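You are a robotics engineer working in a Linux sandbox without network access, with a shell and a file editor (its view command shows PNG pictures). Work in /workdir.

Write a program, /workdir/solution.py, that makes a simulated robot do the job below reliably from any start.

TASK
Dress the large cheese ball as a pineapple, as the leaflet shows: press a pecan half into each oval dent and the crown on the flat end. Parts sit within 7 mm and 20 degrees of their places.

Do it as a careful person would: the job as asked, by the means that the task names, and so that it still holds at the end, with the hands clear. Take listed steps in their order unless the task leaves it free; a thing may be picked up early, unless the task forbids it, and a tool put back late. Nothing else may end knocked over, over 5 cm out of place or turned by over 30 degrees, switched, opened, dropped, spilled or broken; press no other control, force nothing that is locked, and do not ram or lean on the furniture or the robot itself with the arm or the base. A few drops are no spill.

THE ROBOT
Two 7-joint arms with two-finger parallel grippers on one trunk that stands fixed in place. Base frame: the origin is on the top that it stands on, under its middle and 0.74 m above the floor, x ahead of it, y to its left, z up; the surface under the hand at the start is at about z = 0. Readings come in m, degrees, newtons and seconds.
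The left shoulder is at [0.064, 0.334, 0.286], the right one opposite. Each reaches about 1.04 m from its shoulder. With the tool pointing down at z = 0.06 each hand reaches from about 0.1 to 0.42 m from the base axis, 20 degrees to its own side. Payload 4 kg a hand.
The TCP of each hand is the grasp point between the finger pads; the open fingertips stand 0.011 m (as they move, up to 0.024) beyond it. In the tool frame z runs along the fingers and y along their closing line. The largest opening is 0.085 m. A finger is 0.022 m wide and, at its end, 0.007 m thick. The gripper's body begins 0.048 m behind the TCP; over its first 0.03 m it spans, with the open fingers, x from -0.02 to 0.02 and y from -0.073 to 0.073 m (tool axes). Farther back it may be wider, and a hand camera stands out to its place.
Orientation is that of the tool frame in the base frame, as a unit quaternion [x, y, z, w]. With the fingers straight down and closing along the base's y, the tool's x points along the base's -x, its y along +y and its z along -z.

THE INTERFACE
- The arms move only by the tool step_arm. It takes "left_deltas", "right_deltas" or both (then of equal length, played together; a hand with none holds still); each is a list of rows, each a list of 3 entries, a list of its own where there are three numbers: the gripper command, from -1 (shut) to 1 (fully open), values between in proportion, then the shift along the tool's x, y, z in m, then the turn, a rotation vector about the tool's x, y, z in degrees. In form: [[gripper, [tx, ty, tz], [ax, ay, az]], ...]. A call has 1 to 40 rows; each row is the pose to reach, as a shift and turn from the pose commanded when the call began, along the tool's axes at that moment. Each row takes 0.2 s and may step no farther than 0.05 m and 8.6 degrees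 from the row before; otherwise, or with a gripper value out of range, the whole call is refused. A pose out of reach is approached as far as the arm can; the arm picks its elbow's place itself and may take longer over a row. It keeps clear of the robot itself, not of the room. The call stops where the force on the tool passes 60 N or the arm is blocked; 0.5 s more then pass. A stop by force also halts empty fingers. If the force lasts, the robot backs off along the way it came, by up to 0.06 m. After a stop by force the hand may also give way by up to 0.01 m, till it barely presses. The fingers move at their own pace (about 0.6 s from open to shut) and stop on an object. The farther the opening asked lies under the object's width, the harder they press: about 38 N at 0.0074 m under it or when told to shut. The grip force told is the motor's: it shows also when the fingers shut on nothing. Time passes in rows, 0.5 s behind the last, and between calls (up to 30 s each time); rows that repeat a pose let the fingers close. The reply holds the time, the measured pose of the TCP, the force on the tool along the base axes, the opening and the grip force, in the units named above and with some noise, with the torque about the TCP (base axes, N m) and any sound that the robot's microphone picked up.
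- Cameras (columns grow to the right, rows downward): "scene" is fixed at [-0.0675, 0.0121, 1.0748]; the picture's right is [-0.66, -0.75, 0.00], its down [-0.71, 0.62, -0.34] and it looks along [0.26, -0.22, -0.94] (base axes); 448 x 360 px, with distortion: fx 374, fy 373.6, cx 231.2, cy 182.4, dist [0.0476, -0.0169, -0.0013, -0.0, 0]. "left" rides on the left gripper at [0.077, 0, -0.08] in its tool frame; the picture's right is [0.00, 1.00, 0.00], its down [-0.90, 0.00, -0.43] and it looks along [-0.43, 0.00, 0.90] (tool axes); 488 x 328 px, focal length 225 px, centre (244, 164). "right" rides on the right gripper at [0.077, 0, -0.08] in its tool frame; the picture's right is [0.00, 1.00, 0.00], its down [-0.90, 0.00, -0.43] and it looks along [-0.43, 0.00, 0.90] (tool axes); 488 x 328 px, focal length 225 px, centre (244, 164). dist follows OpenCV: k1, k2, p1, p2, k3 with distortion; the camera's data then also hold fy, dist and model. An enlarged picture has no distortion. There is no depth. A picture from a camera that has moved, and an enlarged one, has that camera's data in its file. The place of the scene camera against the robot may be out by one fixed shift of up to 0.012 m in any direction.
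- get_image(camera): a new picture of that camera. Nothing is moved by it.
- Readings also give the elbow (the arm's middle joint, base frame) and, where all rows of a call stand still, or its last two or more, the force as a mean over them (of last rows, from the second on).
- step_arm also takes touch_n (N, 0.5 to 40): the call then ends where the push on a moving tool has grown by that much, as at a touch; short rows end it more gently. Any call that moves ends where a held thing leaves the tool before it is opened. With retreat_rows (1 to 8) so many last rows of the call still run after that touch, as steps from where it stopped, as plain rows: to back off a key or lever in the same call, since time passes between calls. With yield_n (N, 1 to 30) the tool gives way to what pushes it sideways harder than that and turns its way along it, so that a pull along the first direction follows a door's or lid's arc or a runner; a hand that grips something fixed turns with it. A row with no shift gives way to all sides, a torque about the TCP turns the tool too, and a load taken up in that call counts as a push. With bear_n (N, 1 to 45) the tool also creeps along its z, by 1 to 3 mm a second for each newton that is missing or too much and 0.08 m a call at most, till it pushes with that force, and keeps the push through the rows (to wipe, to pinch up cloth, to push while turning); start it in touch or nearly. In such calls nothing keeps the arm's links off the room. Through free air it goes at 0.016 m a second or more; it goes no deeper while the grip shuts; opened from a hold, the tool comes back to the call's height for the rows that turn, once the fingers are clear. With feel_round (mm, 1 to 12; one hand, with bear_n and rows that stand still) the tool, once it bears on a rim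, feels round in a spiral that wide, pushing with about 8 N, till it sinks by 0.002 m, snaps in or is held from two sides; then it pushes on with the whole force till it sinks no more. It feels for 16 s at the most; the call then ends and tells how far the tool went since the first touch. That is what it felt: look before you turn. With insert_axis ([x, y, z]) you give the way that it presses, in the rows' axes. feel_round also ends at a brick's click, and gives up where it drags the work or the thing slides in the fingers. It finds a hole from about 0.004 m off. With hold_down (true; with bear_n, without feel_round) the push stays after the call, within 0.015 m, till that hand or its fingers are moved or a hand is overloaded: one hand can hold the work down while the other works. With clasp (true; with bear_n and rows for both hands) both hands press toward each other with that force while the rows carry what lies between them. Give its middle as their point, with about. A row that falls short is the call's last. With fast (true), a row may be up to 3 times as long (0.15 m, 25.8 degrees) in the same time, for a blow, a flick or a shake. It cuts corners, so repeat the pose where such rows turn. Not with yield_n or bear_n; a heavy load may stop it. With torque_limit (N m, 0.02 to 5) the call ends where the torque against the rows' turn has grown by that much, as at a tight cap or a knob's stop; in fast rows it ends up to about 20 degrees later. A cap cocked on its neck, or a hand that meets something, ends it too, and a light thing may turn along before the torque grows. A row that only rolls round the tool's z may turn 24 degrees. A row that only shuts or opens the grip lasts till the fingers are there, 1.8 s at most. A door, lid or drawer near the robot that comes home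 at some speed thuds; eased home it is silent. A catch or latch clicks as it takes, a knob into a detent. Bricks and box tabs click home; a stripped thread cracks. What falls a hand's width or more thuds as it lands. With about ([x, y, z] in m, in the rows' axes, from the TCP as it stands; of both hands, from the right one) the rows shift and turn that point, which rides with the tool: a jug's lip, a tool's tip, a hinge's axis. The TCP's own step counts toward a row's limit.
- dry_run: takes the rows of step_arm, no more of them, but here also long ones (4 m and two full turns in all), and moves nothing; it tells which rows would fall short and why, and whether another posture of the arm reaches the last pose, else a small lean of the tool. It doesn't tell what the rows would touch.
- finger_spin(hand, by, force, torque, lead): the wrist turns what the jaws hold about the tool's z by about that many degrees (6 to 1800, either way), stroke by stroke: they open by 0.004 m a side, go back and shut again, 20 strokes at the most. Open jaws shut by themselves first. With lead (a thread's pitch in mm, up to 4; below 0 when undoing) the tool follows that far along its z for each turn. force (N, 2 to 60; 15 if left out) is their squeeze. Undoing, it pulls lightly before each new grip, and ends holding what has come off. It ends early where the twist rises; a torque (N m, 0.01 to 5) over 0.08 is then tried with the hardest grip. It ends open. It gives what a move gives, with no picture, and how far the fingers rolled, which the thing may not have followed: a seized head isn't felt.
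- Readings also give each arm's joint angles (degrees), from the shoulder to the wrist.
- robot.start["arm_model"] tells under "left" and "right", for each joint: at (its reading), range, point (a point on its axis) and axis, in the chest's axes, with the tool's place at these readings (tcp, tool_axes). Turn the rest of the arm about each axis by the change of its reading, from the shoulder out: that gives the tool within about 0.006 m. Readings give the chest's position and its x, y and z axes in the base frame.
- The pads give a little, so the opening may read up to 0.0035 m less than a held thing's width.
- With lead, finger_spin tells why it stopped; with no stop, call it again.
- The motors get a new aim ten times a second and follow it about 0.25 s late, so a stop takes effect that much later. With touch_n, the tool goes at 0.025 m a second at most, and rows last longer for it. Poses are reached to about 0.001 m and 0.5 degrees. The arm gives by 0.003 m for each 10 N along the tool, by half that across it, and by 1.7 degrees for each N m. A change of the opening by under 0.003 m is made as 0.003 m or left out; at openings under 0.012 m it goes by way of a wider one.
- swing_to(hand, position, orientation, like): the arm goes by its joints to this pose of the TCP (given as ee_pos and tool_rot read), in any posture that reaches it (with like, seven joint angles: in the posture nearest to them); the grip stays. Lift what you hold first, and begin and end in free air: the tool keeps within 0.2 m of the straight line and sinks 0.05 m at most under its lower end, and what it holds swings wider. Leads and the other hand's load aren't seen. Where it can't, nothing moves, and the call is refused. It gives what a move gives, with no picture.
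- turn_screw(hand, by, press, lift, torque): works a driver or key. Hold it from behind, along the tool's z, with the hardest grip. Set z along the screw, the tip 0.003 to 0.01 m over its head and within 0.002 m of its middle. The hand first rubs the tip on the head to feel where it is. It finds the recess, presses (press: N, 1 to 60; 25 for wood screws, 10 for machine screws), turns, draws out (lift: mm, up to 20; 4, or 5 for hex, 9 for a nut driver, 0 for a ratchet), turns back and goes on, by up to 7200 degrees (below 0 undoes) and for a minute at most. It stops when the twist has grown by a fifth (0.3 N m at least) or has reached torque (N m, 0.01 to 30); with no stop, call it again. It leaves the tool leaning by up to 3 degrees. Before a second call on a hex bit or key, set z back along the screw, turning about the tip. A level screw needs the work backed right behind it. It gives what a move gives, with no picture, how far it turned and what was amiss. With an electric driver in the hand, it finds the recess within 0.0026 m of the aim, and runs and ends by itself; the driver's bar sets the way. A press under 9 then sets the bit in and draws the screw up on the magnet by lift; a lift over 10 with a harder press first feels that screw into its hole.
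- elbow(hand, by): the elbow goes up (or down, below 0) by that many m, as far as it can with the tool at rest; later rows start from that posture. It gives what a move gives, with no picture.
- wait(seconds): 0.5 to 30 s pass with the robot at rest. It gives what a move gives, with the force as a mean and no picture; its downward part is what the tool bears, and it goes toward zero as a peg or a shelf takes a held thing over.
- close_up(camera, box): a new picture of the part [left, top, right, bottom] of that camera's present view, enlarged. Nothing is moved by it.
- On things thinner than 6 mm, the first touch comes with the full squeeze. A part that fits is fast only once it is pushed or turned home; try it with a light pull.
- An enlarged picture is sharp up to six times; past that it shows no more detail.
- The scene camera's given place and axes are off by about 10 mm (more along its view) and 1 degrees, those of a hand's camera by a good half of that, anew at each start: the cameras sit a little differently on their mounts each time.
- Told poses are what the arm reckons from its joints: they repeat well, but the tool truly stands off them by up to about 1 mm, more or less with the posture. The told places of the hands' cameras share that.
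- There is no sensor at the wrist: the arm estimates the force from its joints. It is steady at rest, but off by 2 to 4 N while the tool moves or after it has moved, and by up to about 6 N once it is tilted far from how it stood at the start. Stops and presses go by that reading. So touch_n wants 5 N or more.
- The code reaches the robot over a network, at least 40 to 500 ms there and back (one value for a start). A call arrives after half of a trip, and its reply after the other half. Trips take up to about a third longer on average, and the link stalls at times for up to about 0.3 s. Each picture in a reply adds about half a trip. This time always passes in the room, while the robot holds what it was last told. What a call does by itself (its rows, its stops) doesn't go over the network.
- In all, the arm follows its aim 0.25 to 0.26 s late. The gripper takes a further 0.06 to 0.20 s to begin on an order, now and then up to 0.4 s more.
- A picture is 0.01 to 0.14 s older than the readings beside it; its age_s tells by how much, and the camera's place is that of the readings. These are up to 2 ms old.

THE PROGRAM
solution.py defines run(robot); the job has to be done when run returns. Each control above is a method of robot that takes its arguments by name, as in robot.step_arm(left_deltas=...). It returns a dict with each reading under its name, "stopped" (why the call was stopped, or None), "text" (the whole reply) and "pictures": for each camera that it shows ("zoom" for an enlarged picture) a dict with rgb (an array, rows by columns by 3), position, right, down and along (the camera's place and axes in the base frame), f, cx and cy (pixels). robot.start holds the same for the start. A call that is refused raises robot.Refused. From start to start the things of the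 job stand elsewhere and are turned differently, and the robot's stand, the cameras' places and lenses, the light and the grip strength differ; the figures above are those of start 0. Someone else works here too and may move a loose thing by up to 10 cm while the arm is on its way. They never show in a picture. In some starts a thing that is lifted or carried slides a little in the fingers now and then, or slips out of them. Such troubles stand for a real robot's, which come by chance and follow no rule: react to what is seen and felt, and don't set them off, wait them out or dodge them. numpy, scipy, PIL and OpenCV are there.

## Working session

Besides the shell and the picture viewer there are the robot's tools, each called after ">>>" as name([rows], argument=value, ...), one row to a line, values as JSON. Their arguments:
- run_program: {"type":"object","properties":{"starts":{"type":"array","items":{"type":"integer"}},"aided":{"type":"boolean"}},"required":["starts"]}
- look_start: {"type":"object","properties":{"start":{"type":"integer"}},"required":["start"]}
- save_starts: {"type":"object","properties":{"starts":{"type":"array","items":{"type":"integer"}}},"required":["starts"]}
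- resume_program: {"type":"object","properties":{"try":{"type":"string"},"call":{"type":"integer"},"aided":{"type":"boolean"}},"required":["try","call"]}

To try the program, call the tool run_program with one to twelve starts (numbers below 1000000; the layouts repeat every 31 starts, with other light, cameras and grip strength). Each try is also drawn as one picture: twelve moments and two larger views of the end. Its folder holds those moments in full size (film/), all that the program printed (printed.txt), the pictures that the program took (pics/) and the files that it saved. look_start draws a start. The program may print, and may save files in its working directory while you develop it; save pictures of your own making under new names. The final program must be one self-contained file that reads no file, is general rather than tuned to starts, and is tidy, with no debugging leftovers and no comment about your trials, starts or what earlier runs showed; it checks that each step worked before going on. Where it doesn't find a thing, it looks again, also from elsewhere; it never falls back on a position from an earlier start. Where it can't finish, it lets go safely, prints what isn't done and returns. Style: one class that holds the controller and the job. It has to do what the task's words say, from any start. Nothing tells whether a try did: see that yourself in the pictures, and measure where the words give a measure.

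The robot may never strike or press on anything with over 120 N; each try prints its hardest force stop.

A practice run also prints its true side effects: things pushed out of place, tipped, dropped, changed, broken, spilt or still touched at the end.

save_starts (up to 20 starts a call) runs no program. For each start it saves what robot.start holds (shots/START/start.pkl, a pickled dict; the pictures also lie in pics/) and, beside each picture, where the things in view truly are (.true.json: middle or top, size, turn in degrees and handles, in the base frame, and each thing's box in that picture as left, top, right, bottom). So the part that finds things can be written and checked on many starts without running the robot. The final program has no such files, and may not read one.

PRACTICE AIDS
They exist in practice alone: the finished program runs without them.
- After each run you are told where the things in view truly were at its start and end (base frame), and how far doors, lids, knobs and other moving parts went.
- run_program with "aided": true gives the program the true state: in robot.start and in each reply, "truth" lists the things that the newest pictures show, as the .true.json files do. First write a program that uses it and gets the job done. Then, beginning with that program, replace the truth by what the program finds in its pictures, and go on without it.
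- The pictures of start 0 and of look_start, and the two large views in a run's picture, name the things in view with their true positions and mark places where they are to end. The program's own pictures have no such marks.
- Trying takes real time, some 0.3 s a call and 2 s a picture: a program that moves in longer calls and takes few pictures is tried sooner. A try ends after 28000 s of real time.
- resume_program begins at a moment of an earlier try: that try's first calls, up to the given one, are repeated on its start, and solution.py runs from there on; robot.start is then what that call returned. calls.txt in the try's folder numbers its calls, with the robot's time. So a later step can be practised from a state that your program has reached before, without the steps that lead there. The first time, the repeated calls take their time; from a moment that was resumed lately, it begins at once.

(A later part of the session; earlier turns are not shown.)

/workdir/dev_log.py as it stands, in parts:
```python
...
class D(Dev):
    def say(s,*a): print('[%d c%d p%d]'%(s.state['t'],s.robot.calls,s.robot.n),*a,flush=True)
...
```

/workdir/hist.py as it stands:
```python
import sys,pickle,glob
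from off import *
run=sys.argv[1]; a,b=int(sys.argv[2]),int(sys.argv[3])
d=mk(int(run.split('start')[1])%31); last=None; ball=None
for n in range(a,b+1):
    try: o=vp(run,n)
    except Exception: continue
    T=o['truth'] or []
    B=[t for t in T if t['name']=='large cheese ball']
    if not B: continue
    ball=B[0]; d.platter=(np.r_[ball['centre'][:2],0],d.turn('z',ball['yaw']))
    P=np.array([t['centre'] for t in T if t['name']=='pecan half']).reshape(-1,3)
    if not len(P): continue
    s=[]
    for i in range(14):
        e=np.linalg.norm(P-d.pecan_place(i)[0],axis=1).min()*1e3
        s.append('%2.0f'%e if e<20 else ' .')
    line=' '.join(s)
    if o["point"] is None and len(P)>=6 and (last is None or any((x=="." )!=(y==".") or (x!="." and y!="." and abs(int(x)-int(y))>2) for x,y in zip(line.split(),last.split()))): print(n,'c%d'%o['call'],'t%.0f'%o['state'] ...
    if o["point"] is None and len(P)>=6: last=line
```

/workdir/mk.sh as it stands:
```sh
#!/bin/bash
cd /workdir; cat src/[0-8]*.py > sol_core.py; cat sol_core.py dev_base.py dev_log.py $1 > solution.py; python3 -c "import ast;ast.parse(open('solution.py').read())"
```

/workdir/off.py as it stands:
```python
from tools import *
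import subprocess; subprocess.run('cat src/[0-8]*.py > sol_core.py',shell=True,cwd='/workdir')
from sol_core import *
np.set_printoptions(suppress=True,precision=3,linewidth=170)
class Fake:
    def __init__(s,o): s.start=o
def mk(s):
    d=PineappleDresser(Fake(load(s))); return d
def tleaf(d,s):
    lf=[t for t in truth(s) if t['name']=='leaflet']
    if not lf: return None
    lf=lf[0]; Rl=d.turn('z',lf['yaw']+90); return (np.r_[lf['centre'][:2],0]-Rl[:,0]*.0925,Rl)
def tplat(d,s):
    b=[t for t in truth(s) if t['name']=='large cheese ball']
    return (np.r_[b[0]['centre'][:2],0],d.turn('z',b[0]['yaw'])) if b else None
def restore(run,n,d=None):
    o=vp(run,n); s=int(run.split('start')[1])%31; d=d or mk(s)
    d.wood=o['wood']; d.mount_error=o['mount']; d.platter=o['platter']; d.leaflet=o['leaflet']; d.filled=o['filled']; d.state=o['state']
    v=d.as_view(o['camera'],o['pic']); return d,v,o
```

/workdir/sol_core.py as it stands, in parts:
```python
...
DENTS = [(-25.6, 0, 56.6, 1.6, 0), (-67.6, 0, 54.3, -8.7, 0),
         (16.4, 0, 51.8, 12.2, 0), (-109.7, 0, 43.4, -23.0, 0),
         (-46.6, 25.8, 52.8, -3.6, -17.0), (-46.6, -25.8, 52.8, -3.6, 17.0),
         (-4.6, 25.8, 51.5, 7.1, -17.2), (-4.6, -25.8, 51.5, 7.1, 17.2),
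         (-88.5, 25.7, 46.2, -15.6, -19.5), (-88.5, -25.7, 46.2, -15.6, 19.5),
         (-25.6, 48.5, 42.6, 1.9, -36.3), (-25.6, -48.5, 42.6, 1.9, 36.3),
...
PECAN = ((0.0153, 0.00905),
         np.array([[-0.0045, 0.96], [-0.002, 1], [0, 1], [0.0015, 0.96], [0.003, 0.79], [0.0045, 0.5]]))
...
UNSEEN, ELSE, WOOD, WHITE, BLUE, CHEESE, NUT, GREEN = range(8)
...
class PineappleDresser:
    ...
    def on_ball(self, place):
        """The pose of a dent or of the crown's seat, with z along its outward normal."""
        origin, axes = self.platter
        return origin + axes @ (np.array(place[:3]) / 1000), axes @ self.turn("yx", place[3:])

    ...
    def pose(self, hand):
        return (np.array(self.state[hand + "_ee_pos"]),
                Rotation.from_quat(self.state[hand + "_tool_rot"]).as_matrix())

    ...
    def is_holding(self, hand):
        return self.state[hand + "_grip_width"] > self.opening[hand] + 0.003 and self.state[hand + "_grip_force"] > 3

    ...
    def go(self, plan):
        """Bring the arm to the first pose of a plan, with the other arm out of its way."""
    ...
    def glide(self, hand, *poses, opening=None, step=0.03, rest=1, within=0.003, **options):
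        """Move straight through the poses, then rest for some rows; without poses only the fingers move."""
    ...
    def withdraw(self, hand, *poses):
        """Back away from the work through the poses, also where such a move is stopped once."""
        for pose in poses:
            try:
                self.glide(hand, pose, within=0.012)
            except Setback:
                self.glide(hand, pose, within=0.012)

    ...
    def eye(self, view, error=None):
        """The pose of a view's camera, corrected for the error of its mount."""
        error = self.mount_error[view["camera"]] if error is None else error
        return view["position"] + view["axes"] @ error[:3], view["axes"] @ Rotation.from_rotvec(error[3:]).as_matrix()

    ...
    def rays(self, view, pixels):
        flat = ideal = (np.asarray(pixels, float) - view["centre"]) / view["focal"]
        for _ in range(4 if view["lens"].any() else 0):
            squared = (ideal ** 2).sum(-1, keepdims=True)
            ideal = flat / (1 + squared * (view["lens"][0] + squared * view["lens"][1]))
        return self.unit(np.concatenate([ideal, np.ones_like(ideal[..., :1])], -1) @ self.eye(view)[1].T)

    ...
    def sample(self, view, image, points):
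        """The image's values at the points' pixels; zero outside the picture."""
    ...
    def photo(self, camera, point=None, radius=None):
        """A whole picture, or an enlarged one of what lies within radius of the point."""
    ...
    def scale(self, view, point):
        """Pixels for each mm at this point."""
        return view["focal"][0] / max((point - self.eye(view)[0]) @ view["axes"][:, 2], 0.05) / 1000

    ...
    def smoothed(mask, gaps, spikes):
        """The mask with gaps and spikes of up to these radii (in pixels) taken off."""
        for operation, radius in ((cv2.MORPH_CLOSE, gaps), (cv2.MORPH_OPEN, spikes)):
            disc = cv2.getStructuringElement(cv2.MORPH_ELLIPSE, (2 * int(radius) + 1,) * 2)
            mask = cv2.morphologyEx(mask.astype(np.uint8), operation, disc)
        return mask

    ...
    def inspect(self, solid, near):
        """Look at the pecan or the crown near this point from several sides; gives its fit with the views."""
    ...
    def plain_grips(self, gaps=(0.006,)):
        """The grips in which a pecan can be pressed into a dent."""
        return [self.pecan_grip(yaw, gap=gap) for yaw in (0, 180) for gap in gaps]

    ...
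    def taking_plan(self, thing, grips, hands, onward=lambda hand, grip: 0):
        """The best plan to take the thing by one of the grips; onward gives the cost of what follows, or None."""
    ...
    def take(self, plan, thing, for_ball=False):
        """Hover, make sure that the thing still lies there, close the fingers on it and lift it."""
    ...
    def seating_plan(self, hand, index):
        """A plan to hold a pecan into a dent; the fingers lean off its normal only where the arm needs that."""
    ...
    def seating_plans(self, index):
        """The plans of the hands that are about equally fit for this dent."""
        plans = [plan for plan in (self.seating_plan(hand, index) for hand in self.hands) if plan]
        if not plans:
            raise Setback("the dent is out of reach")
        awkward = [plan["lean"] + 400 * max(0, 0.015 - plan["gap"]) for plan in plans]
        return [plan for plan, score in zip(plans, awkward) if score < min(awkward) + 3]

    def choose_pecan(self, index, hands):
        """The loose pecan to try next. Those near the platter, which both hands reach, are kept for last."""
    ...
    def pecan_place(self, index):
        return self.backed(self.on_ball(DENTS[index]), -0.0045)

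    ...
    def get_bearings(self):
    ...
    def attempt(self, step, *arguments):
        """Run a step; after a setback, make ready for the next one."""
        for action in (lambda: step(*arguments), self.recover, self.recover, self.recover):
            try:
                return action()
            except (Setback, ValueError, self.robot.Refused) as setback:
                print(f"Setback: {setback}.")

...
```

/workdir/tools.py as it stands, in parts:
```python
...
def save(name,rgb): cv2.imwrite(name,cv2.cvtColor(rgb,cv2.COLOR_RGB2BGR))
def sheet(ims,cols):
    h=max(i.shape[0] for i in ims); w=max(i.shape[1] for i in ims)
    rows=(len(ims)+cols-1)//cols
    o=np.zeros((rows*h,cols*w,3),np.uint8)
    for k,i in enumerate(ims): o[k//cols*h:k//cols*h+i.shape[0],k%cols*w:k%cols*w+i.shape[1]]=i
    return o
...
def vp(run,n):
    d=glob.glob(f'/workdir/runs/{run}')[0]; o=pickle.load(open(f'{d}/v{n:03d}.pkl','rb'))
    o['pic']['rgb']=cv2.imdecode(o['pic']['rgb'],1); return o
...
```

```bash
cd /workdir; python3 hist.py 051_start0 60 528 | cut -c1-110 | tail -14; python3 hist.py 051_start26 100 640 | cut -c1-110 | tail -22;  sed -n '/=== crown 0/,$p' runs/051_start26/log.txt | grep -v "match\|TRUE (arr" | cut -c1-210
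```

```text
62 c233 t372 [0.361, -0.223, 0.029] -92.0 0  1  2  1  2  .  .  .  .  .  .  .  .  .  . 12
65 c257 t406 [0.361, -0.222, 0.029] -92.0 0  0  1  1  1  2  .  .  .  .  .  .  .  .  . 12
72 c299 t470 [0.361, -0.222, 0.029] -92.0 0  0  1  1  2  1  1  .  .  .  .  .  .  .  . 12
79 c339 t533 [0.361, -0.222, 0.029] -92.0 0  0  1  1  2  2  1  1  .  .  .  .  .  .  . 12
86 c380 t598 [0.361, -0.222, 0.029] -92.0 0  0  1  1  1  1  1  1  0  .  .  .  .  .  . 12
93 c418 t656 [0.361, -0.222, 0.029] -92.0 0  0  1  1  2  1  1  1  .  1  .  .  .  .  . 12
100 c454 t709 [0.361, -0.222, 0.029] -92.0 0  1  1  1  2  1  1  1  .  1  1  .  .  .  . 14
180 c713 t1260 [0.361, -0.222, 0.029] -92.0 0  1  1  1  2  2  1  1  .  1  1 15  .  .  . 14
101 c381 t599 [0.272, -0.049, 0.029] 15.0 0  1  2  2  3  2  1  2  .  .  .  .  .  .  . 14
108 c420 t658 [0.272, -0.05, 0.029] 15.0 0  1  2  2  3  1  0  1  0  .  .  .  .  .  . 14
115 c457 t716 [0.272, -0.05, 0.029] 15.0 0  1  2  2  2  1  0  2  5  3  .  .  .  .  . 14
173 c644 t998 [0.272, -0.05, 0.029] 15.0 0  2  2  2  2  2  1  2  .  2  .  1  .  .  . 14
185 c683 t1059 [0.272, -0.05, 0.029] 15.0 0  1  2  2  3  2  4  2  .  3  .  1  .  .  . 14
225 c785 t1216 [0.272, -0.05, 0.029] 15.0 0  1  2  1  3  2  4  2  .  .  .  . 10  .  . 14
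246 c859 t1347 [0.272, -0.05, 0.029] 15.0 0  1  2  2  3  2  4  2  .  .  .  .  5  .  . 14
279 c923 t1438 [0.272, -0.05, 0.029] 15.0 0  1  2  2  .  2  4  2  .  .  .  .  5  .  . 14
310 c1018 t1601 [0.272, -0.05, 0.029] 15.0 0  1  2  2  .  2  4  2  .  .  .  . 10  .  . 14
372 c1231 t1949 [0.272, -0.05, 0.029] 15.0 0  1  3  2  .  3  4  4  .  .  .  . 11  1  . 14
576 c1723 t2726 [0.272, -0.05, 0.029] 15.0 0  1  3  2  .  3  4  4  .  .  .  .  .  1  . 14
585 c1796 t2847 [0.272, -0.051, 0.029] 14.0 0  1  3  1  .  4  4  4  .  .  .  .  .  .  . 14
627 c2068 t3321 [0.269, -0.05, 0.029] 15.0 0  2  4  1  . 11 11  9  .  .  .  .  .  .  . 14
[2719 c1720 p575] === crown 0
[2719 c1720 p575] inspect crown [ 0.614 -0.418  0.06 ] hints 4
[2731 c1726 p578]    -> [ 0.6161 -0.4242  0.0598] yaw 61 tilt 0 flat True mis 1.86 [0.097 0.129] true ([0.615, -0.425, 0.05], -8.0, 0)
[2731 c1726 p578] take right cost 0.0 gap 0.0120 w 0.0540 tilt 0 clear 0.013 0
[2756 c1741 p579]    press right True lean 0 F0 2.7 8.6:0.0 6.1:0.6 4.3:0.4 3.1:0.3 2.0:0.2 1.1:0.4 0.6:1.2 0.5:4.1 0.5:4.0 0.5:6.1
    lifted dev [ 0.1 -0.  -0.3] F [-1.7 -0.1 -0.5] w 0.0526 gf 20.1 
[2760 c1743 p579] put_down
[2771 c1749 p579]    at [ 0.46  -0.16   0.136]
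[2771 c1749 p579] === crown 1
[2771 c1749 p579] inspect crown [ 0.46 -0.16  0.06] hints 4
[2777 c1754 p582]    -> [ 0.4614 -0.1596  0.0596] yaw -3 tilt 1 flat True mis 1.49 [0.098 0.116] true ([0.46, -0.161, 0.05], 37.0, 0)
[2777 c1754 p582] take left cost 1.0 gap 0.0120 w 0.0540 tilt 14 clear 0.013 14
[2780 c1755 p582] park right
[2810 c1772 p583]    press left True lean 14 F0 0.1 9.4:0.0 6.8:0.6 4.5:-0.1 3.4:0.5 2.5:0.3 1.6:0.9 1.5:2.8 1.5:4.1 1.5:5.7 1.4:6.5
    lifted dev [-0.9 -0.1  0. ] F [-1.4  0.4  0.2] w 0.0523 gf 16.9 
[2836 c1790 p584]    press left True lean 14 F0 -0.2 9.3:0.0 6.4:0.8 4.5:0.8 3.1:0.7 2.7:0.5 1.5:0.7 0.9:4.9 1.0:4.6 1.0:3.5 1.0:5.9 1.0:5.6 0.8:8.2
[2842 c1793 p584] === crown 2
[2842 c1793 p584] inspect crown [ 0.378 -0.018  0.056] hints 2
[2851 c1799 p587] park left
[2862 c1804 p588]    -> [ 0.397  -0.0135  0.0353] yaw 15 tilt 95 flat False mis 1.68 [0.085 0.158 0.104] true ([0.388, -0.015, 0.036], 103.0, 96)
[2862 c1804 p588] take right cost 1.2 gap 0.0120 w 0.0540 tilt 35 clear 0.013 60
    lifted dev [ 0.3 -0.4  0.6] F [-0.6 -1.2  1.2] w 0.0523 gf 14.8 
[2875 c1811 p589] put_down
[2890 c1818 p589]    at [ 0.4174 -0.1698  0.1265]
[2890 c1818 p589] === crown 3
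[2890 c1818 p589] inspect crown [ 0.42 -0.2   0.06] hints 2
[2898 c1823 p592]    -> [ 0.4208 -0.2017  0.0595] yaw -120 tilt 0 flat True mis 1.54 [0.101 0.125] true ([0.421, -0.202, 0.05], 18.0, 0)
[2898 c1823 p592] take left cost 1.0 gap 0.0120 w 0.0540 tilt 14 clear 0.013 14
[2901 c1824 p592] park right
[2927 c1838 p593]    press left True lean 14 F0 -0.5 8.7:0.0 6.7:1.5 4.2:1.5 3.2:2.0 2.4:1.7 2.2:3.9 2.2:5.7 2.1:6.1
    lifted dev [ 0.5  0.1 -0.2] F [-0.4 -0.2  0.7] w 0.0526 gf 19.4 
[2952 c1855 p594]    press left True lean 14 F0 0.6 9.0:0.0 5.9:-0.6 4.5:-0.2 2.9:-1.1 2.1:-1.6 1.5:-0.1 1.2:0.6 1.1:2.2 1.0:3.8 1.0:5.0 1.0:7.1
[2957 c1858 p594] === crown 4
[2957 c1858 p594] inspect crown [ 0.378 -0.018  0.056] hints 1
[2967 c1864 p597] park left
[2977 c1869 p598]    -> [ 0.3993 -0.0104  0.034 ] yaw 15 tilt 98 flat False mis 1.84 [0.092 0.148 0.081] true ([0.389, -0.012, 0.036], 106.0, 97)
[2977 c1869 p598] take right cost 1.2 gap 0.0120 w 0.0540 tilt 38 clear 0.013 60
    lifted dev [0.3 0.3 0.2] F [ 0.5 -1.   2.3] w 0.0526 gf 19.4 
[2990 c1876 p599] put_down
[3006 c1884 p599]    at [ 0.42   -0.1697  0.1265]
[3006 c1884 p599] === crown 5
[3006 c1884 p599] inspect crown [ 0.42 -0.2   0.06] hints 2
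[3014 c1889 p602]    -> [ 0.4207 -0.1996  0.0597] yaw 168 tilt 0 flat True mis 1.73 [0.097 0.117] true ([0.42, -0.2, 0.05], -9.0, 0)
[3014 c1889 p602] take left cost 1.0 gap 0.0120 w 0.0540 tilt 14 clear 0.013 14
[3017 c1890 p602] park right
[3041 c1905 p603]    press left True lean 14 F0 0.1 9.2:0.0 6.1:0.4 4.5:1.0 3.4:0.9 2.4:1.4 1.7:3.4 1.7:4.9 1.7:6.3
    lifted dev [-0.1 -0.  -0.2] F [-0.6 -1.   0.4] w 0.0515 gf 14.5 
[3065 c1921 p604]    press left True lean 14 F0 -0.8 9.0:0.0 6.4:1.6 4.6:1.0 3.3:0.5 2.1:1.2 1.4:1.0 1.1:3.8 0.9:4.0 0.9:5.4 0.9:7.2
[3070 c1924 p604] === crown 6
[3070 c1924 p604] inspect crown [ 0.378 -0.018  0.056] hints 1
[3080 c1930 p607] park left
[3090 c1935 p608]    -> [ 0.3906 -0.0149  0.0333] yaw 15 tilt 79 flat False mis 2.09 [0.093 0.161 0.108] true ([0.382, -0.015, 0.032], 94.0, 78)
[3090 c1935 p608] take right cost 1.2 gap 0.0120 w 0.0540 tilt 19 clear 0.013 60
    lifted dev [-0.4 -0.5  0.4] F [-0.3 -1.7  0.6] w 0.0515 gf 14.8 
[3103 c1942 p609] put_down
[3118 c1949 p609]    at [ 0.4122 -0.1707  0.1265]
[3118 c1949 p609] === crown 7
[3118 c1949 p609] inspect crown [ 0.42 -0.2   0.06] hints 2
[3126 c1954 p612]    -> [ 0.4203 -0.2014  0.0595] yaw 151 tilt 0 flat True mis 1.79 [0.098 0.131] true ([0.42, -0.201, 0.05], -30.0, 0)
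[3126 c1954 p612] take left cost 1.0 gap 0.0120 w 0.0540 tilt 14 clear 0.013 14
[3130 c1955 p612] park right
[3156 c1970 p613]    press left True lean 14 F0 0.4 8.7:0.0 5.8:0.3 3.8:1.1 2.7:1.3 2.1:1.0 2.0:3.1 1.9:4.5 1.9:5.6 2.0:7.4
    lifted dev [-0.1  0.2 -0.1] F [0.2 0.1 1.2] w 0.0519 gf 14.1 
[3182 c1987 p614]    press left True lean 14 F0 0.9 9.2:0.0 6.3:-0.2 4.5:-0.2 2.8:-1.0 2.4:-1.8 1.3:-2.0 0.8:1.4 0.7:2.2 0.7:4.9 0.6:5.9 0.6:7.4
[3187 c1990 p614] === crown 8
[3187 c1990 p614] inspect crown [ 0.378 -0.018  0.056] hints 1
[3197 c1996 p617] park left
[3208 c2001 p618]    -> [ 0.3977 -0.0125  0.0349] yaw 15 tilt 96 flat False mis 1.51 [0.077 0.156 0.094] true ([0.388, -0.014, 0.036], 111.0, 96)
[3208 c2001 p618] take right cost 1.2 gap 0.0120 w 0.0540 tilt 36 clear 0.013 60
    lifted dev [-0.1  0.4 -0.2] F [ 0.1 -1.8  0.4] w 0.0515 gf 14.6 
[3248 c2025 p620]    press right True lean 60 F0 1.5 9.2:0.0 6.6:0.5 4.1:0.1 3.5:0.1 2.5:-0.4 1.3:-0.9 0.3:-0.5 0.0:1.6 -0.3:2.0 -0.3:3.8 -0.4:3.6 -0.4:4.9 -0.5:6.9 -0.5:7.3
[3254 c2028 p620] === crown 9
[3254 c2028 p620] inspect crown [ 0.378 -0.018  0.056] hints 2
[3269 c2037 p624]    -> [ 0.3976 -0.0119  0.0344] yaw 16 tilt 92 flat False mis 2.10 [0.085 0.051 0.087] true ([0.388, -0.016, 0.035], 107.0, 92)
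[3269 c2037 p624] take right cost 1.2 gap 0.0120 w 0.0540 tilt 32 clear 0.013 60
    lifted dev [-0.4 -0.1  0.3] F [-0.1 -1.6  0.4] w 0.0519 gf 14.7 
[3313 c2063 p626]    press right True lean 60 F0 1.1 8.9:0.0 6.5:0.8 4.0:1.5 3.4:1.2 1.8:1.1 2.0:1.1 0.2:0.8 -0.5:2.1 -0.8:2.8 -1.0:3.9 -1.6:4.3 -2.1:3.7 -2.8:4.8 -3.3:5.5 -4.0:5.5 -4.8:7.3
[3319 c2066 p626] === crown 10
[3319 c2066 p626] inspect crown [ 0.378 -0.018  0.056] hints 2
[3329 c2073 p630]    -> [ 0.3739 -0.018   0.0591] yaw 17 tilt 58 flat False mis 2.15 [0.122 0.081 0.05 ] true ([0.367, -0.022, 0.05], 80.0, 60)
[3329 c2073 p630] park right
Not done: no pecan sits in dents [4, 8, 9, 10, 11, 12, 14].
[3335 c2075 p630] end real 3115.6473858356476 cpu 166.715602789
[3335 c2076 p631] FINAL 2/1 4/0 1/1 41/0 11/1 11/2 9/2 34/1 33/5 33/5 27/3 28/0 28/4 26/7 crown (array([ 1.,  2., 48.]), 60)
```

```bash
cd /workdir
grep -h SOUND runs/051*/log.txt | sort | uniq -c | head; python3 - <<'EOF'
from tools import *
o=vp('051_start13',403); print([t for t in o['truth'] if t['name']=='pecan half'][0]); print(o['state'].keys())
EOF
cat > dev8.py <<'EOF'
import random
class X(D):
    keep=False
    def fetch(s,index):
        for k in range(12):
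            try:
                plans=s.seating_plans(index); hands=[p['hand'] for p in plans]
                s.tried.append(s.choose_pecan(index,hands)); pecan=s.inspect(PECAN,s.tried[-1]); s.tried[-1]=pecan['pose'][0]
                plan=pecan['flat'] and pecan['pose'][1][2,2]>.99 and s.taking_plan(pecan,s.plain_grips(),hands)
                if not plan: continue
                s.take(plan,pecan,True); h=plan['hand']; plan=s.seating_plan(h,index); s.go(plan); return h,plan
            except Setback as e:
                print(e); s.attempt(s.recover)
                if s.held: s.attempt(s.put_down)
    def where(s,h,index):
        dent,place=s.on_ball(DENTS[index]),s.pecan_place(index)
        v=s.photo(h,place[0],.028); per=s.scale(v,place[0]); m=s.smoothed(v['kinds']==NUT,.8*per,.8*per)
        n,lab,st,mid=cv2.connectedComponentsWithStats(m)
        if n<2: return None
        k=1+np.argmax(st[1:,4]); ray=s.rays(v,mid[k]); e=s.eye(v)[0]; nn=dent[1][:,2]
        X=e+ray*((place[0]-e)@nn)/(ray@nn); s.lastv=v
        return ((X-dent[0])@dent[1])[:2]*1e3
    def trials(s,index,strategies,count):
        h,plan=s.fetch(index); hover,tool=plan['poses']; dent=s.on_ball(DENTS[index]); n=dent[1][:,2]; R=tool[1]
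        s.say('TRIALS',index,h,'lean',plan['lean']); s.held=None
        down=-np.sign(dent[1][2,1]); off=np.zeros(3); OPEN=.0225
        at=lambda mm,o=None:(tool[0]+n*mm/1000+(off if o is None else o),R)
        F=lambda:np.array(s.state[h+'_contact_force'])@dent[1]
        def mv(mm,**k): s.glide(h,at(mm),within=.012,**{'rest':3,**k})
        def grip(o,rest=4): s.glide(h,opening=o,rest=rest,within=.012)
        def press(f):
            mv(5); mv(3.5); f0=F(); z=2.2
            while z>-3.5:
                mv(z)
                if (F()-f0)[2]>f and z<1.6: break
                z-=.7
            return z,F()-f0
        bag=[]
        for trial in range(count):
            if not bag: bag=random.sample(strategies,len(strategies))
            name=bag.pop(); kind,soft,f=name
            off[:]=0
            if soft: mv(5); grip(soft/1000)
            if kind=='drop': mv(5); mv(1.6); z,df=1.6,F()*0
            else: z,df=press(f)
            w,gf=s.state[h+'_grip_width'],s.state[h+'_grip_force']; zm=(s.pose(h)[0]-tool[0])@n*1e3
            p0=s.where(h,index)
            if kind in('quick','drop'): grip(OPEN)
            elif kind=='push': z-=1; s.glide(h,at(z),opening=OPEN,step=.0004,rest=3,within=.012)
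            elif kind=='slow':
                for o in (.0125,.016,.019,OPEN):
                    if o>s.opening[h]+.002: grip(o,3)
            elif kind=='unload': z+=.3*df[2]+.3; mv(z); grip(OPEN)
            elif kind=='relax': grip(.0135); z-=.7; mv(z); grip(OPEN)
            p1=s.where(h,index); s.state=s.robot.wait(seconds=1.5); p2=s.where(h,index)
            if p0 is None or p1 is None or p2 is None: s.say('LOST'); break
            if trial<6: cv2.imwrite('t%d_%d.png'%(index,trial),cv2.cvtColor(s.robot.pic['rgb'],cv2.COLOR_RGB2BGR))
            s.say('T %s/%s/%s'%name,'d%d'%index,'z %.1f zm %.1f'%(z,zm),'F',df.round(1),'w %.1f gf %.0f'%(w*1e3,gf),'p0',p0.round(1),'slid %.2f %.2f'%(down*(p1-p0)[1],down*(p2-p0)[1]),'dx %.2f'%(p2-p0)[0])
            if trial==0: x0=p0[0]
            off[:]=dent[1][:,0]*np.clip(p2[0]-x0,-4,4)/1000
            mv(.3,rest=2); grip(.0091); mv(6,rest=1)
            if not s.is_holding(h): s.say('LOST grip'); break
        grip(OPEN); s.withdraw(h,hover)
STR=[('drop',0,0),('quick',0,2.5),('quick',0,5),('quick',13.5,2.5),('quick',16,2),('push',0,2.5),('slow',0,2.5),('unload',0,4),('relax',0,2.5)]
def run(robot):
    so=sys.stdout; sys.stdout=open('log.txt','w'); d=X(robot)
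    try:
        d.get_bearings(); d.attempt(d.calibrate)
        for index in (12,11):
            try: d.trials(index,STR,27)
            except Setback as e: d.say('setback',e); d.attempt(d.recover)
    except Exception: traceback.print_exc(file=sys.stdout); traceback.print_exc(file=so)
    sys.stdout.close(); sys.stdout=so
EOF
./mk.sh dev8.py
```

```text
{'name': 'pecan half', 'centre': [0.386, -0.109, 0.051], 'size': [0.03, 0.018, 0.009], 'yaw': -150.0, 'tilt': 24, 'foot_top_z': [0.04, 0.061]}
dict_keys(['stopped', 't', 'left_ee_pos', 'left_tool_rot', 'left_contact_force', 'left_torque', 'left_grip_width', 'left_grip_force', 'left_joint angles', 'left_elbow', 'right_ee_pos', 'right_tool_rot', 'right_contact_force', 'right_torque', 'right_grip_width', 'right_grip_force', 'right_joint angles', 'right_elbow', 'chest position', 'chest axes'])
```

>>> run_program(starts=[1,13,26], aided=true)

```text
start 1: the program ran to its end; ended at 239 s after 143 calls; force stops 0; side effects: none; picture: runs/052_start1/film.png
truly, at the start (base frame, m): large cheese ball middle [0.375, -0.21, 0.029], turned -90.0 degrees; pecan half middle [0.158, -0.129, 0.005], turned 64.0 degrees; pecan half middle [0.193, -0.576, 0.005], turned 174.0 degrees; pecan half middle [0.495, 0.14, 0.005], turned 52.0 degrees; pecan half middle [0.572, -0.474, 0.005], turned -88.0 degrees; pecan half middle [0.213, -0.121, 0.005], turned -14.0 degrees; pecan half middle [0.309, -0.706, 0.005], turned -74.0 degrees; pecan half middle [0.261, 0.075, 0.013], turned 71.0 degrees; pecan half middle [0.188, -0.253, 0.005], turned -95.0 degrees; pecan half middle [0.322, 0.073, 0.013], turned 143.0 degrees; pecan half middle [0.499, -0.104, 0.005], turned 82.0 degrees; pecan half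 middle [0.468, -0.607, 0.005], turned -30.0 degrees; pecan half middle [0.428, 0.24, 0.005], turned -180.0 degrees; pecan half middle [0.356, -0.555, 0.013], turned -49.0 degrees; pineapple crown middle [0.473, -0.508, 0.05], turned -117.0 degrees; leaflet middle [0.624, -0.215, 0.133], turned -91.0 degrees
truly, at the end (base frame, m): large cheese ball middle [0.379, -0.21, 0.029], turned -90.0 degrees; pecan half middle [0.158, -0.129, 0.005], turned 64.0 degrees; pecan half middle [0.193, -0.576, 0.005], turned 174.0 degrees; pecan half middle [0.458, -0.132, 0.015], turned 103.0 degrees; pecan half middle [0.572, -0.474, 0.005], turned -88.0 degrees; pecan half middle [0.213, -0.121, 0.005], turned -14.0 degrees; pecan half middle [0.309, -0.706, 0.005], turned -74.0 degrees; pecan half middle [0.261, 0.075, 0.013], turned 71.0 degrees; pecan half middle [0.188, -0.253, 0.005], turned -95.0 degrees; pecan half middle [0.322, 0.073, 0.013], turned 143.0 degrees; pecan half middle [0.178, -0.369, 0.005], turned 1.0 degrees; pecan half middle [0.468, -0.607, 0.005], turned -30.0 degrees; pecan half middle [0.291, -0.182, 0.015], turned 79.0 degrees; pecan half middle [0.356, -0.555, 0.013], turned -49.0 degrees; pineapple crown middle [0.473, -0.508, 0.05], turned -117.0 degrees; leaflet middle [0.624, -0.215, 0.133], turned -91.0 degrees

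start 13: the program ran to its end; ended at 840 s after 639 calls; force stops 0; side effects: dress pecan1 broken; picture: runs/052_start13/film.png
truly, at the start (base frame, m): large cheese ball middle [0.326, -0.184, 0.029], turned -145.0 degrees; pecan half middle [0.224, 0.013, 0.005], turned -96.0 degrees; pecan half middle [0.684, -0.318, 0.005], turned 87.0 degrees; pecan half middle [0.304, 0.079, 0.005], turned -12.0 degrees; pecan half middle [0.522, -0.351, 0.013], turned -60.0 degrees; pecan half middle [0.175, -0.012, 0.005], turned 11.0 degrees; pecan half middle [0.365, -0.397, 0.005], turned -118.0 degrees; pecan half middle [-0.098, 0.107, 0.005], turned 176.0 degrees; pecan half middle [0.415, -0.556, 0.005], turned 123.0 degrees; pecan half middle [0.269, 0.184, 0.005], turned -174.0 degrees; pecan half middle [0.336, -0.439, 0.005], turned -154.0 degrees; pecan half middle [0.055, -0.122, 0.005], turned -126.0 degrees; pecan half middle [0.453, -0.513, 0.005], turned -152.0 degrees; pecan half middle [0.042, 0.167, 0.013], turned -176.0 degrees; pecan half middle [0.597, -0.228, 0.005], turned -11.0 degrees; pineapple crown middle [0.679, -0.164, 0.05], turned 127.0 degrees
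truly, at the end (base frame, m): large cheese ball middle [0.326, -0.181, 0.029], turned -143.0 degrees; pecan half middle [0.224, 0.013, 0.005], turned -96.0 degrees; pecan half middle [0.314, -0.123, 0.044], turned -143.0 degrees; pecan half middle [0.522, -0.351, 0.013], turned -60.0 degrees; pecan half middle [0.175, -0.012, 0.005], turned 11.0 degrees; pecan half middle [0.365, -0.397, 0.005], turned -118.0 degrees; pecan half middle [-0.098, 0.107, 0.005], turned 176.0 degrees; pecan half middle [0.427, -0.2, 0.013], turned -131.0 degrees; pecan half middle [0.336, -0.439, 0.005], turned -154.0 degrees; pecan half middle [0.055, -0.122, 0.005], turned -126.0 degrees; pecan half middle [0.453, -0.513, 0.005], turned -152.0 degrees; pecan half middle [0.042, 0.167, 0.013], turned -176.0 degrees; pecan half middle [0.597, -0.228, 0.005], turned -11.0 degrees; pineapple crown middle [0.679, -0.164, 0.05], turned 127.0 degrees; leaflet middle [0.52, 0.089, 0.133], turned -47.0 degrees; pecan board middle [0.092, 0.106, 0.004], turned -45.0 degrees

start 26: the program ran to its end; ended at 755 s after 551 calls; force stops 0; side effects: none; picture: runs/052_start26/film.png
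truly, at the start (base frame, m): large cheese ball middle [0.272, -0.049, 0.029], turned 15.0 degrees; pecan half middle [0.429, 0.201, 0.005], turned -79.0 degrees; pecan half middle [0.319, -0.409, 0.013], turned 9.0 degrees; pecan half middle [0.491, 0.134, 0.005], turned -170.0 degrees; pecan half middle [0.417, -0.319, 0.005], turned -128.0 degrees; pecan half middle [0.272, 0.152, 0.013], turned 162.0 degrees; pecan half middle [0.36, -0.453, 0.013], turned -143.0 degrees; pecan half middle [0.384, 0.209, 0.013], turned 77.0 degrees; pecan half middle [0.551, -0.328, 0.005], turned -126.0 degrees; pecan half middle [0.179, 0.318, 0.005], turned -51.0 degrees; pecan half middle [0.47, -0.373, 0.005], turned -158.0 degrees; pecan half middle [0.512, -0.131, 0.005], turned 149.0 degrees; pecan half middle [0.391, -0.233, 0.005], turned 161.0 degrees; pecan half middle [0.345, 0.251, 0.013], turned -126.0 degrees; pecan half middle [0.47, -0.48, 0.005], turned 70.0 degrees; pineapple crown middle [0.615, -0.425, 0.05], turned -8.0 degrees
truly, at the end (base frame, m): large cheese ball middle [0.269, -0.048, 0.029], turned 17.0 degrees; pecan half middle [0.429, 0.201, 0.005], turned -79.0 degrees; pecan half middle [0.319, -0.409, 0.013], turned 9.0 degrees; pecan half middle [0.491, 0.134, 0.005], turned -170.0 degrees; pecan half middle [0.417, -0.319, 0.005], turned -128.0 degrees; pecan half middle [0.272, 0.152, 0.013], turned 162.0 degrees; pecan half middle [0.189, -0.015, 0.041], turned -158.0 degrees; pecan half middle [0.384, 0.209, 0.013], turned 77.0 degrees; pecan half middle [0.551, -0.328, 0.005], turned -126.0 degrees; pecan half middle [0.179, 0.318, 0.005], turned -51.0 degrees; pecan half middle [0.47, -0.373, 0.005], turned -158.0 degrees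; pecan half middle [0.512, -0.131, 0.005], turned 149.0 degrees; pecan half middle [0.391, -0.233, 0.005], turned 161.0 degrees; pecan half middle [0.345, 0.251, 0.013], turned -126.0 degrees; pecan half middle [0.275, -0.13, 0.013], turned 9.0 degrees; pineapple crown middle [0.615, -0.425, 0.05], turned -8.0 degrees
```

```bash
cd /workdir; for s in 1 13 26; do echo == $s; grep " T \|TRIALS\|LOST\|etback\|SOUND" runs/052_start$s/log.txt | cut -c1-150; done
```

```text
== 1
[94 c45 p20] TRIALS 12 left lean 4
[102 c52 p23] T drop/0/0 d12 z 1.6 zm 1.6 F [ 0.  0. -0.] w 15.6 gf 25 p0 [-1.6 -0.6] slid 3.58 3.53 dx -2.54
[106 c55 p23] LOST grip
[140 c72 p27] TRIALS 11 left lean 0
[155 c83 p30] T quick/0/2.5 d11 z 0.1 zm 0.7 F [ 0.8 -1.3  3.3] w 16.3 gf 17 p0 [2.9 0.5] slid 2.00 1.93 dx 0.38
[179 c100 p33] T quick/0/5 d11 z -2.0 zm 0.6 F [-4.4 -0.6  7. ] w 16.3 gf 16 p0 [3.2 0.5] slid 3.12 3.08 dx 0.19
[200 c115 p36] T push/0/2.5 d11 z -1.6 zm 0.6 F [ 1.4 -1.   4.1] w 16.3 gf 15 p0 [3.3 0.3] slid 0.45 0.49 dx -0.15
[219 c129 p39] T quick/16/2 d11 z 1.5 zm 6.2 F [-1.6  0.7  4.1] w 16.3 gf 2 p0 [ 3.3 -4.3] slid 0.80 0.76 dx -0.68
[224 c132 p39] setback the left hand did not arrive: stopped in row 2 (left hand): the held thing left the tool; the commanded pose is now the measure
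== 13
[126 c54 p20] TRIALS 12 right lean 0
[147 c71 p23] T relax/0/2.5 d12 z -3.4 zm -1.1 F [ 1.3 -0.4  3.3] w 15.2 gf 23 p0 [-3.9 -0.5] slid 3.66 3.55 dx -0.32
[172 c90 p26] T quick/0/5 d12 z -3.4 zm 0.5 F [ 1.9 -1.5  6.2] w 14.9 gf 21 p0 [-5.  -0.2] slid 4.10 3.98 dx -1.23
[182 c100 p29] T drop/0/0 d12 z 1.6 zm 1.9 F [-0. -0.  0.] w 14.9 gf 23 p0 [-4.7 -0.3] slid 5.51 5.38 dx -2.63
[204 c118 p32] T slow/0/2.5 d12 z -0.6 zm 0.1 F [0.8 0.2 3. ] w 14.9 gf 21 p0 [-4.3 -0.3] slid 3.59 3.44 dx -2.85
[224 c135 p35] T unload/0/4 d12 z 0.6 zm 0.2 F [-0.8  1.   5.2] w 14.9 gf 19 p0 [-6.4 -0.2] slid 3.71 3.65 dx -2.08
[240 c149 p38] T quick/0/2.5 d12 z 0.1 zm 1.2 F [1.4 1.  3.1] w 14.9 gf 21 p0 [-7.2 -0.1] slid 3.98 4.01 dx -1.88
[260 c165 p41] T push/0/2.5 d12 z -2.3 zm 0.7 F [-2.1 -0.   3.3] w 14.9 gf 22 p0 [-8.1  0.2] slid 0.05 0.03 dx -0.41
[279 c180 p44] T quick/13.5/2.5 d12 z 0.8 zm 3.6 F [1.3 0.5 2.8] w 13.9 gf 1 p0 [-10.    2.1] slid 0.51 0.52 dx -0.03
[295 c194 p47] T quick/16/2 d12 z 1.5 zm 5.5 F [ 1.7 -0.7  3.4] w 15.5 gf 0 p0 [-15.2  19.3] slid -1.07 -2.21 dx 1.71
[299 c197 p47] LOST grip
[323 c213 p51] TRIALS 11 right lean 0
[340 c227 p54] T unload/0/4 d11 z 0.6 zm 1.4 F [1.8 2.3 5.2] w 13.5 gf 20 p0 [2.8 0.7] slid 4.49 4.43 dx 0.16
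[351 c237 p57] T drop/0/0 d11 z 1.6 zm 1.8 F [ 0.  0. -0.] w 13.5 gf 20 p0 [0.8 0.8] slid 4.40 4.40 dx 1.93
[367 c251 p60] T push/0/2.5 d11 z -0.9 zm 0.6 F [-0.7 -0.6  4. ] w 13.5 gf 20 p0 [2.9 0.6] slid 4.19 4.24 dx 0.73
[384 c265 p63] T quick/13.5/2.5 d11 z 1.5 zm 3.8 F [ 1.7 -2.   4.2] w 14.5 gf 1 p0 [ 2.5 -0.3] slid 3.97 4.00 dx -0.26
[404 c281 p66] T slow/0/2.5 d11 z 0.8 zm 1.4 F [-0.7 -1.9  4.1] w 13.9 gf 21 p0 [3.2 0.4] slid 4.30 4.32 dx 0.55
[420 c295 p69] T quick/0/2.5 d11 z 0.1 zm 0.8 F [0.2 1.7 4.6] w 13.5 gf 16 p0 [3.4 0.6] slid 0.11 0.11 dx -0.35
[445 c315 p72] T quick/16/2 d11 z -2.7 zm -1.4 F [2.9 0.4 3.8] w 15.5 gf 0 p0 [3.8 0.7] slid 0.08 0.07 dx -0.19
[468 c333 p75] T relax/0/2.5 d11 z -2.0 zm 0.3 F [-1.4  0.7  4.5] w 13.5 gf 17 p0 [2.7 0.2] slid -0.11 -0.15 dx -0.58
[489 c349 p78] T quick/0/5 d11 z -1.3 zm 0.4 F [ 2.5 -1.9  6.4] w 13.5 gf 17 p0 [3.7 0.2] slid -0.34 -0.28 dx -0.70
[499 c359 p81] T drop/0/0 d11 z 1.6 zm 2.1 F [0. 0. 0.] w 13.5 gf 17 p0 [1.9 0.6] slid 4.49 4.49 dx 1.05
[516 c373 p84] T push/0/2.5 d11 z -0.9 zm 0.6 F [-0.2 -1.4  2.7] w 13.5 gf 19 p0 [3.5 0.8] slid -0.27 -0.25 dx -0.00
[537 c390 p87] T quick/0/5 d11 z -2.0 zm 0.2 F [0.5 0.2 7.8] w 13.5 gf 17 p0 [2.3 0.1] slid 0.02 0.01 dx -0.14
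[555 c405 p90] T quick/0/2.5 d11 z -0.6 zm 0.6 F [ 0.4 -0.8  3.8] w 13.5 gf 21 p0 [3.8 0.4] slid -0.05 -0.01 dx -0.43
[580 c425 p93] T slow/0/2.5 d11 z -2.0 zm -0.0 F [ 0.6 -0.   2.9] w 13.5 gf 20 p0 [4.2 0.3] slid 4.50 4.56 dx -0.15
[597 c440 p96] T relax/0/2.5 d11 z 0.1 zm 1.2 F [-0.7  0.   3.2] w 13.5 gf 20 p0 [3.4 0.8] slid -0.13 -0.09 dx -0.16
[618 c457 p99] T unload/0/4 d11 z 0.6 zm 1.1 F [0.3 0.8 5.3] w 13.5 gf 18 p0 [2.5 0.4] slid 3.55 3.55 dx 0.17
[644 c477 p102] T quick/13.5/2.5 d11 z -2.7 zm -0.1 F [ 0.2 -0.7  3.4] w 14.5 gf 1 p0 [3.7 0.3] slid 3.66 3.64 dx 0.29
[662 c493 p105] T quick/16/2 d11 z 0.1 zm 0.3 F [ 2.8 -0.4  2.6] w 15.5 gf 0 p0 [ 3.6 -0.2] slid 3.82 3.81 dx 0.32
[684 c511 p108] T quick/16/2 d11 z -1.3 zm -0.1 F [1.2 3.1 5.3] w 15.5 gf 0 p0 [ 4.6 -0.1] slid 3.59 3.54 dx 1.17
[704 c527 p111] T quick/13.5/2.5 d11 z 0.1 zm 3.9 F [ 1.  -2.4  3.6] w 14.5 gf 2 p0 [ 3.4 -1.1] slid 4.25 4.25 dx 0.02
[718 c539 p114] T quick/0/5 d11 z 1.5 zm 3.5 F [0.9 2.2 5.1] w 13.5 gf 17 p0 [3.7 0.7] slid 4.41 4.40 dx 0.33
[740 c557 p117] T unload/0/4 d11 z -0.2 zm 0.5 F [1.3 1.3 5.2] w 13.5 gf 17 p0 [3.3 0.9] slid 0.19 0.25 dx -0.29
[757 c572 p120] T quick/0/2.5 d11 z -0.6 zm 0.3 F [0.  2.7 3.9] w 13.5 gf 21 p0 [3.7 0.6] slid -0.06 -0.09 dx -0.52
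[781 c591 p123] T slow/0/2.5 d11 z -1.3 zm 0.5 F [-0.2  0.7  3.3] w 13.5 gf 17 p0 [3.8 0.3] slid 4.18 4.14 dx 0.13
[792 c601 p126] T drop/0/0 d11 z 1.6 zm 2.0 F [ 0.  0. -0.] w 13.5 gf 18 p0 [3.1 1. ] slid 4.56 4.53 dx 1.08
[813 c618 p129] T relax/0/2.5 d11 z -1.3 zm 0.6 F [1.  0.8 3.1] w 13.5 gf 17 p0 [3.1 0.8] slid 4.92 4.90 dx 1.60
[833 c634 p132] T push/0/2.5 d11 z -2.3 zm 0.0 F [ 0.3 -0.4  3.5] w 13.5 gf 18 p0 [3.9 0.6] slid 0.09 0.01 dx -0.12
== 26
[146 c75 p29] TRIALS 12 right lean 0
[164 c89 p32] T quick/0/5 d12 z -2.0 zm 0.2 F [ 1.4 -0.8  6. ] w 15.6 gf 15 p0 [2.5 0.5] slid 3.31 3.22 dx -1.61
[185 c106 p35] T relax/0/2.5 d12 z -1.3 zm 0.6 F [2.6 0.3 2.8] w 15.6 gf 17 p0 [1.6 0.1] slid -0.06 -0.03 dx -0.23
[196 c116 p38] T drop/0/0 d12 z 1.6 zm 1.8 F [0. 0. 0.] w 15.6 gf 16 p0 [2.4 0. ] slid 3.13 3.12 dx -0.19
[215 c131 p41] T push/0/2.5 d12 z -1.6 zm 0.7 F [2.7 0.1 2.8] w 15.6 gf 17 p0 [2.2 0.1] slid -0.14 -0.29 dx -0.30
[236 c148 p44] T quick/13.5/2.5 d12 z -0.6 zm 0.1 F [ 2.4 -0.3  2.9] w 16.0 gf 6 p0 [2.8 0.1] slid 0.08 0.05 dx -0.06
[256 c164 p47] T quick/0/2.5 d12 z -1.3 zm -0.1 F [-1.2 -1.   3.4] w 15.6 gf 16 p0 [2.8 0.2] slid -0.07 -0.11 dx -0.40
[273 c178 p50] T quick/16/2 d12 z 1.5 zm 4.4 F [0.1 0.5 3. ] w 16.4 gf 1 p0 [2.  1.1] slid 0.02 -0.01 dx -0.01
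[295 c196 p53] T slow/0/2.5 d12 z -0.6 zm 0.1 F [ 0.4 -0.3  2.9] w 16.0 gf 17 p0 [ 2.9 -0.3] slid 2.92 2.89 dx -2.85
[316 c213 p56] T unload/0/4 d12 z 0.3 zm -0.2 F [-1.3 -0.4  4.2] w 15.6 gf 16 p0 [-0.5 -0.4] slid 0.33 0.33 dx -0.10
[341 c232 p59] T unload/0/4 d12 z -0.6 zm 0.1 F [-0.3 -1.   5.9] w 15.6 gf 15 p0 [2.4 0.1] slid -0.11 -0.12 dx -0.05
[360 c247 p62] T quick/16/2 d12 z 0.8 zm 4.1 F [-0.1  0.2  2.3] w 16.4 gf 0 p0 [2.2 1.7] slid -0.13 -0.21 dx -0.26
[381 c264 p65] T relax/0/2.5 d12 z -1.3 zm 0.3 F [ 0.4 -0.5  3.5] w 15.6 gf 17 p0 [2.5 0.4] slid 0.22 0.23 dx -0.31
[400 c279 p68] T push/0/2.5 d12 z -1.6 zm 0.2 F [ 2.8 -0.4  3.5] w 15.6 gf 16 p0 [3.2 0.2] slid 0.07 0.09 dx -0.67
[423 c297 p71] T quick/0/5 d12 z -2.7 zm 0.4 F [-0.7  0.9  6.3] w 15.6 gf 16 p0 [2.9 0.5] slid 3.16 3.18 dx -1.13
[446 c315 p74] T quick/13.5/2.5 d12 z -1.3 zm -0.1 F [-0.9  0.5  3.7] w 16.0 gf 7 p0 [2.1 0. ] slid 0.04 -0.01 dx -0.39
[464 c330 p77] T quick/0/2.5 d12 z -0.6 zm 0.7 F [-3.4 -0.3  3.6] w 15.6 gf 16 p0 [ 3.1 -0.1] slid -0.13 -0.19 dx -0.39
[485 c347 p80] T slow/0/2.5 d12 z 0.1 zm 0.7 F [0.1 0.1 3.1] w 15.6 gf 16 p0 [ 2.9 -0. ] slid -0.11 -0.02 dx -1.20
[496 c357 p83] T drop/0/0 d12 z 1.6 zm 2.0 F [-0. -0.  0.] w 15.6 gf 16 p0 [ 1.6 -0.1] slid 3.14 3.14 dx -0.09
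[513 c371 p86] T push/0/2.5 d12 z -0.9 zm -0.1 F [0.4 0.1 2.6] w 15.6 gf 17 p0 [ 2.4 -0.3] slid -0.03 -0.03 dx -0.19
[534 c387 p89] T quick/16/2 d12 z 0.1 zm 3.2 F [-0.  -0.2  2.5] w 16.4 gf 1 p0 [1.4 0.5] slid -0.02 -0.07 dx -0.13
[555 c404 p92] T relax/0/2.5 d12 z -1.3 zm 0.3 F [1.9 0.8 2.7] w 16.0 gf 16 p0 [2.7 0.1] slid 3.11 3.09 dx -2.14
[567 c414 p95] T drop/0/0 d12 z 1.6 zm 1.3 F [0. 0. 0.] w 15.6 gf 16 p0 [ 2.  -0.4] slid 3.10 3.06 dx -0.25
[590 c433 p98] T unload/0/4 d12 z -0.5 zm 0.0 F [-2.1 -0.8  6.2] w 15.6 gf 16 p0 [1.8 0.5] slid 0.04 0.01 dx -0.36
[610 c449 p101] T quick/13.5/2.5 d12 z 0.1 zm 0.7 F [ 0.2 -1.3  3.3] w 16.0 gf 6 p0 [ 2.1 -0.6] slid 4.08 4.11 dx -1.18
[633 c468 p104] T slow/0/2.5 d12 z -1.3 zm 0.1 F [ 0.6 -0.2  4.4] w 15.6 gf 16 p0 [1.2 0.4] slid -0.22 -0.20 dx -0.81
[652 c483 p107] T quick/0/2.5 d12 z -0.6 zm 0.6 F [2.5 0.  3.2] w 15.6 gf 17 p0 [3.4 0.5] slid -0.17 -0.26 dx -0.61
[674 c500 p110] T quick/0/5 d12 z -2.0 zm -0.0 F [-0.5 -1.   6.2] w 15.6 gf 16 p0 [1.5 0. ] slid 3.10 3.08 dx -1.48
[706 c519 p114] TRIALS 11 right lean 4
[725 c534 p117] T quick/0/2.5 d11 z -2.7 zm -1.7 F [-2.   0.1  3.5] w 15.6 gf 15 p0 [-3.9 -0.4] slid 3.43 3.42 dx 0.46
[729 c537 p117] setback the right hand did not arrive: stopped in row 2 (right hand): the held thing left the tool; the commanded pose is now the meas
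```

```bash
cd /workdir; ls runs/052_start13 | head -30; sed -n '180,200p' runs/052_start13/calls.txt | cut -c1-250; tail -5 runs/052_start13/printed.txt; grep -il broken runs/*/*.txt | head
```

```text
calls.txt
film
film.png
log.txt
pics
printed.txt
solution.py
t11_0.png
t11_1.png
t11_2.png
t11_3.png
t11_4.png
t11_5.png
t12_0.png
t12_1.png
t12_2.png
t12_3.png
t12_4.png
t12_5.png
180 279.2 s close_up
181 280.5 s step_arm
182 282.1 s step_arm
183 283.1 s step_arm
184 284.5 s step_arm
185 285.9 s step_arm
186 287.2 s step_arm
187 288.6 s step_arm
188 290.0 s step_arm
189 291.4 s step_arm
190 291.5 s close_up
191 293.6 s step_arm
192 293.6 s close_up
193 295.8 s wait
194 295.9 s close_up
195 297.1 s step_arm
196 298.7 s step_arm
197 299.7 s step_arm
198 301.3 s step_arm
199 302.5 s step_arm
200 304.5 s swing_to
```

```bash
cd /workdir; python3 - <<'EOF'
from tools import *
ims=[cv2.imread(f)[...,::-1] for f in sorted(glob.glob('runs/052_start13/t1*.png'))[:2]+sorted(glob.glob('runs/052_start13/t12*.png'))[4:6]+sorted(glob.glob('runs/052_start26/t12*.png'))[:2]]
save('v/a.png',sheet([np.ascontiguousarray(i) for i in ims],3))
EOF
```

```text
(no output)
```

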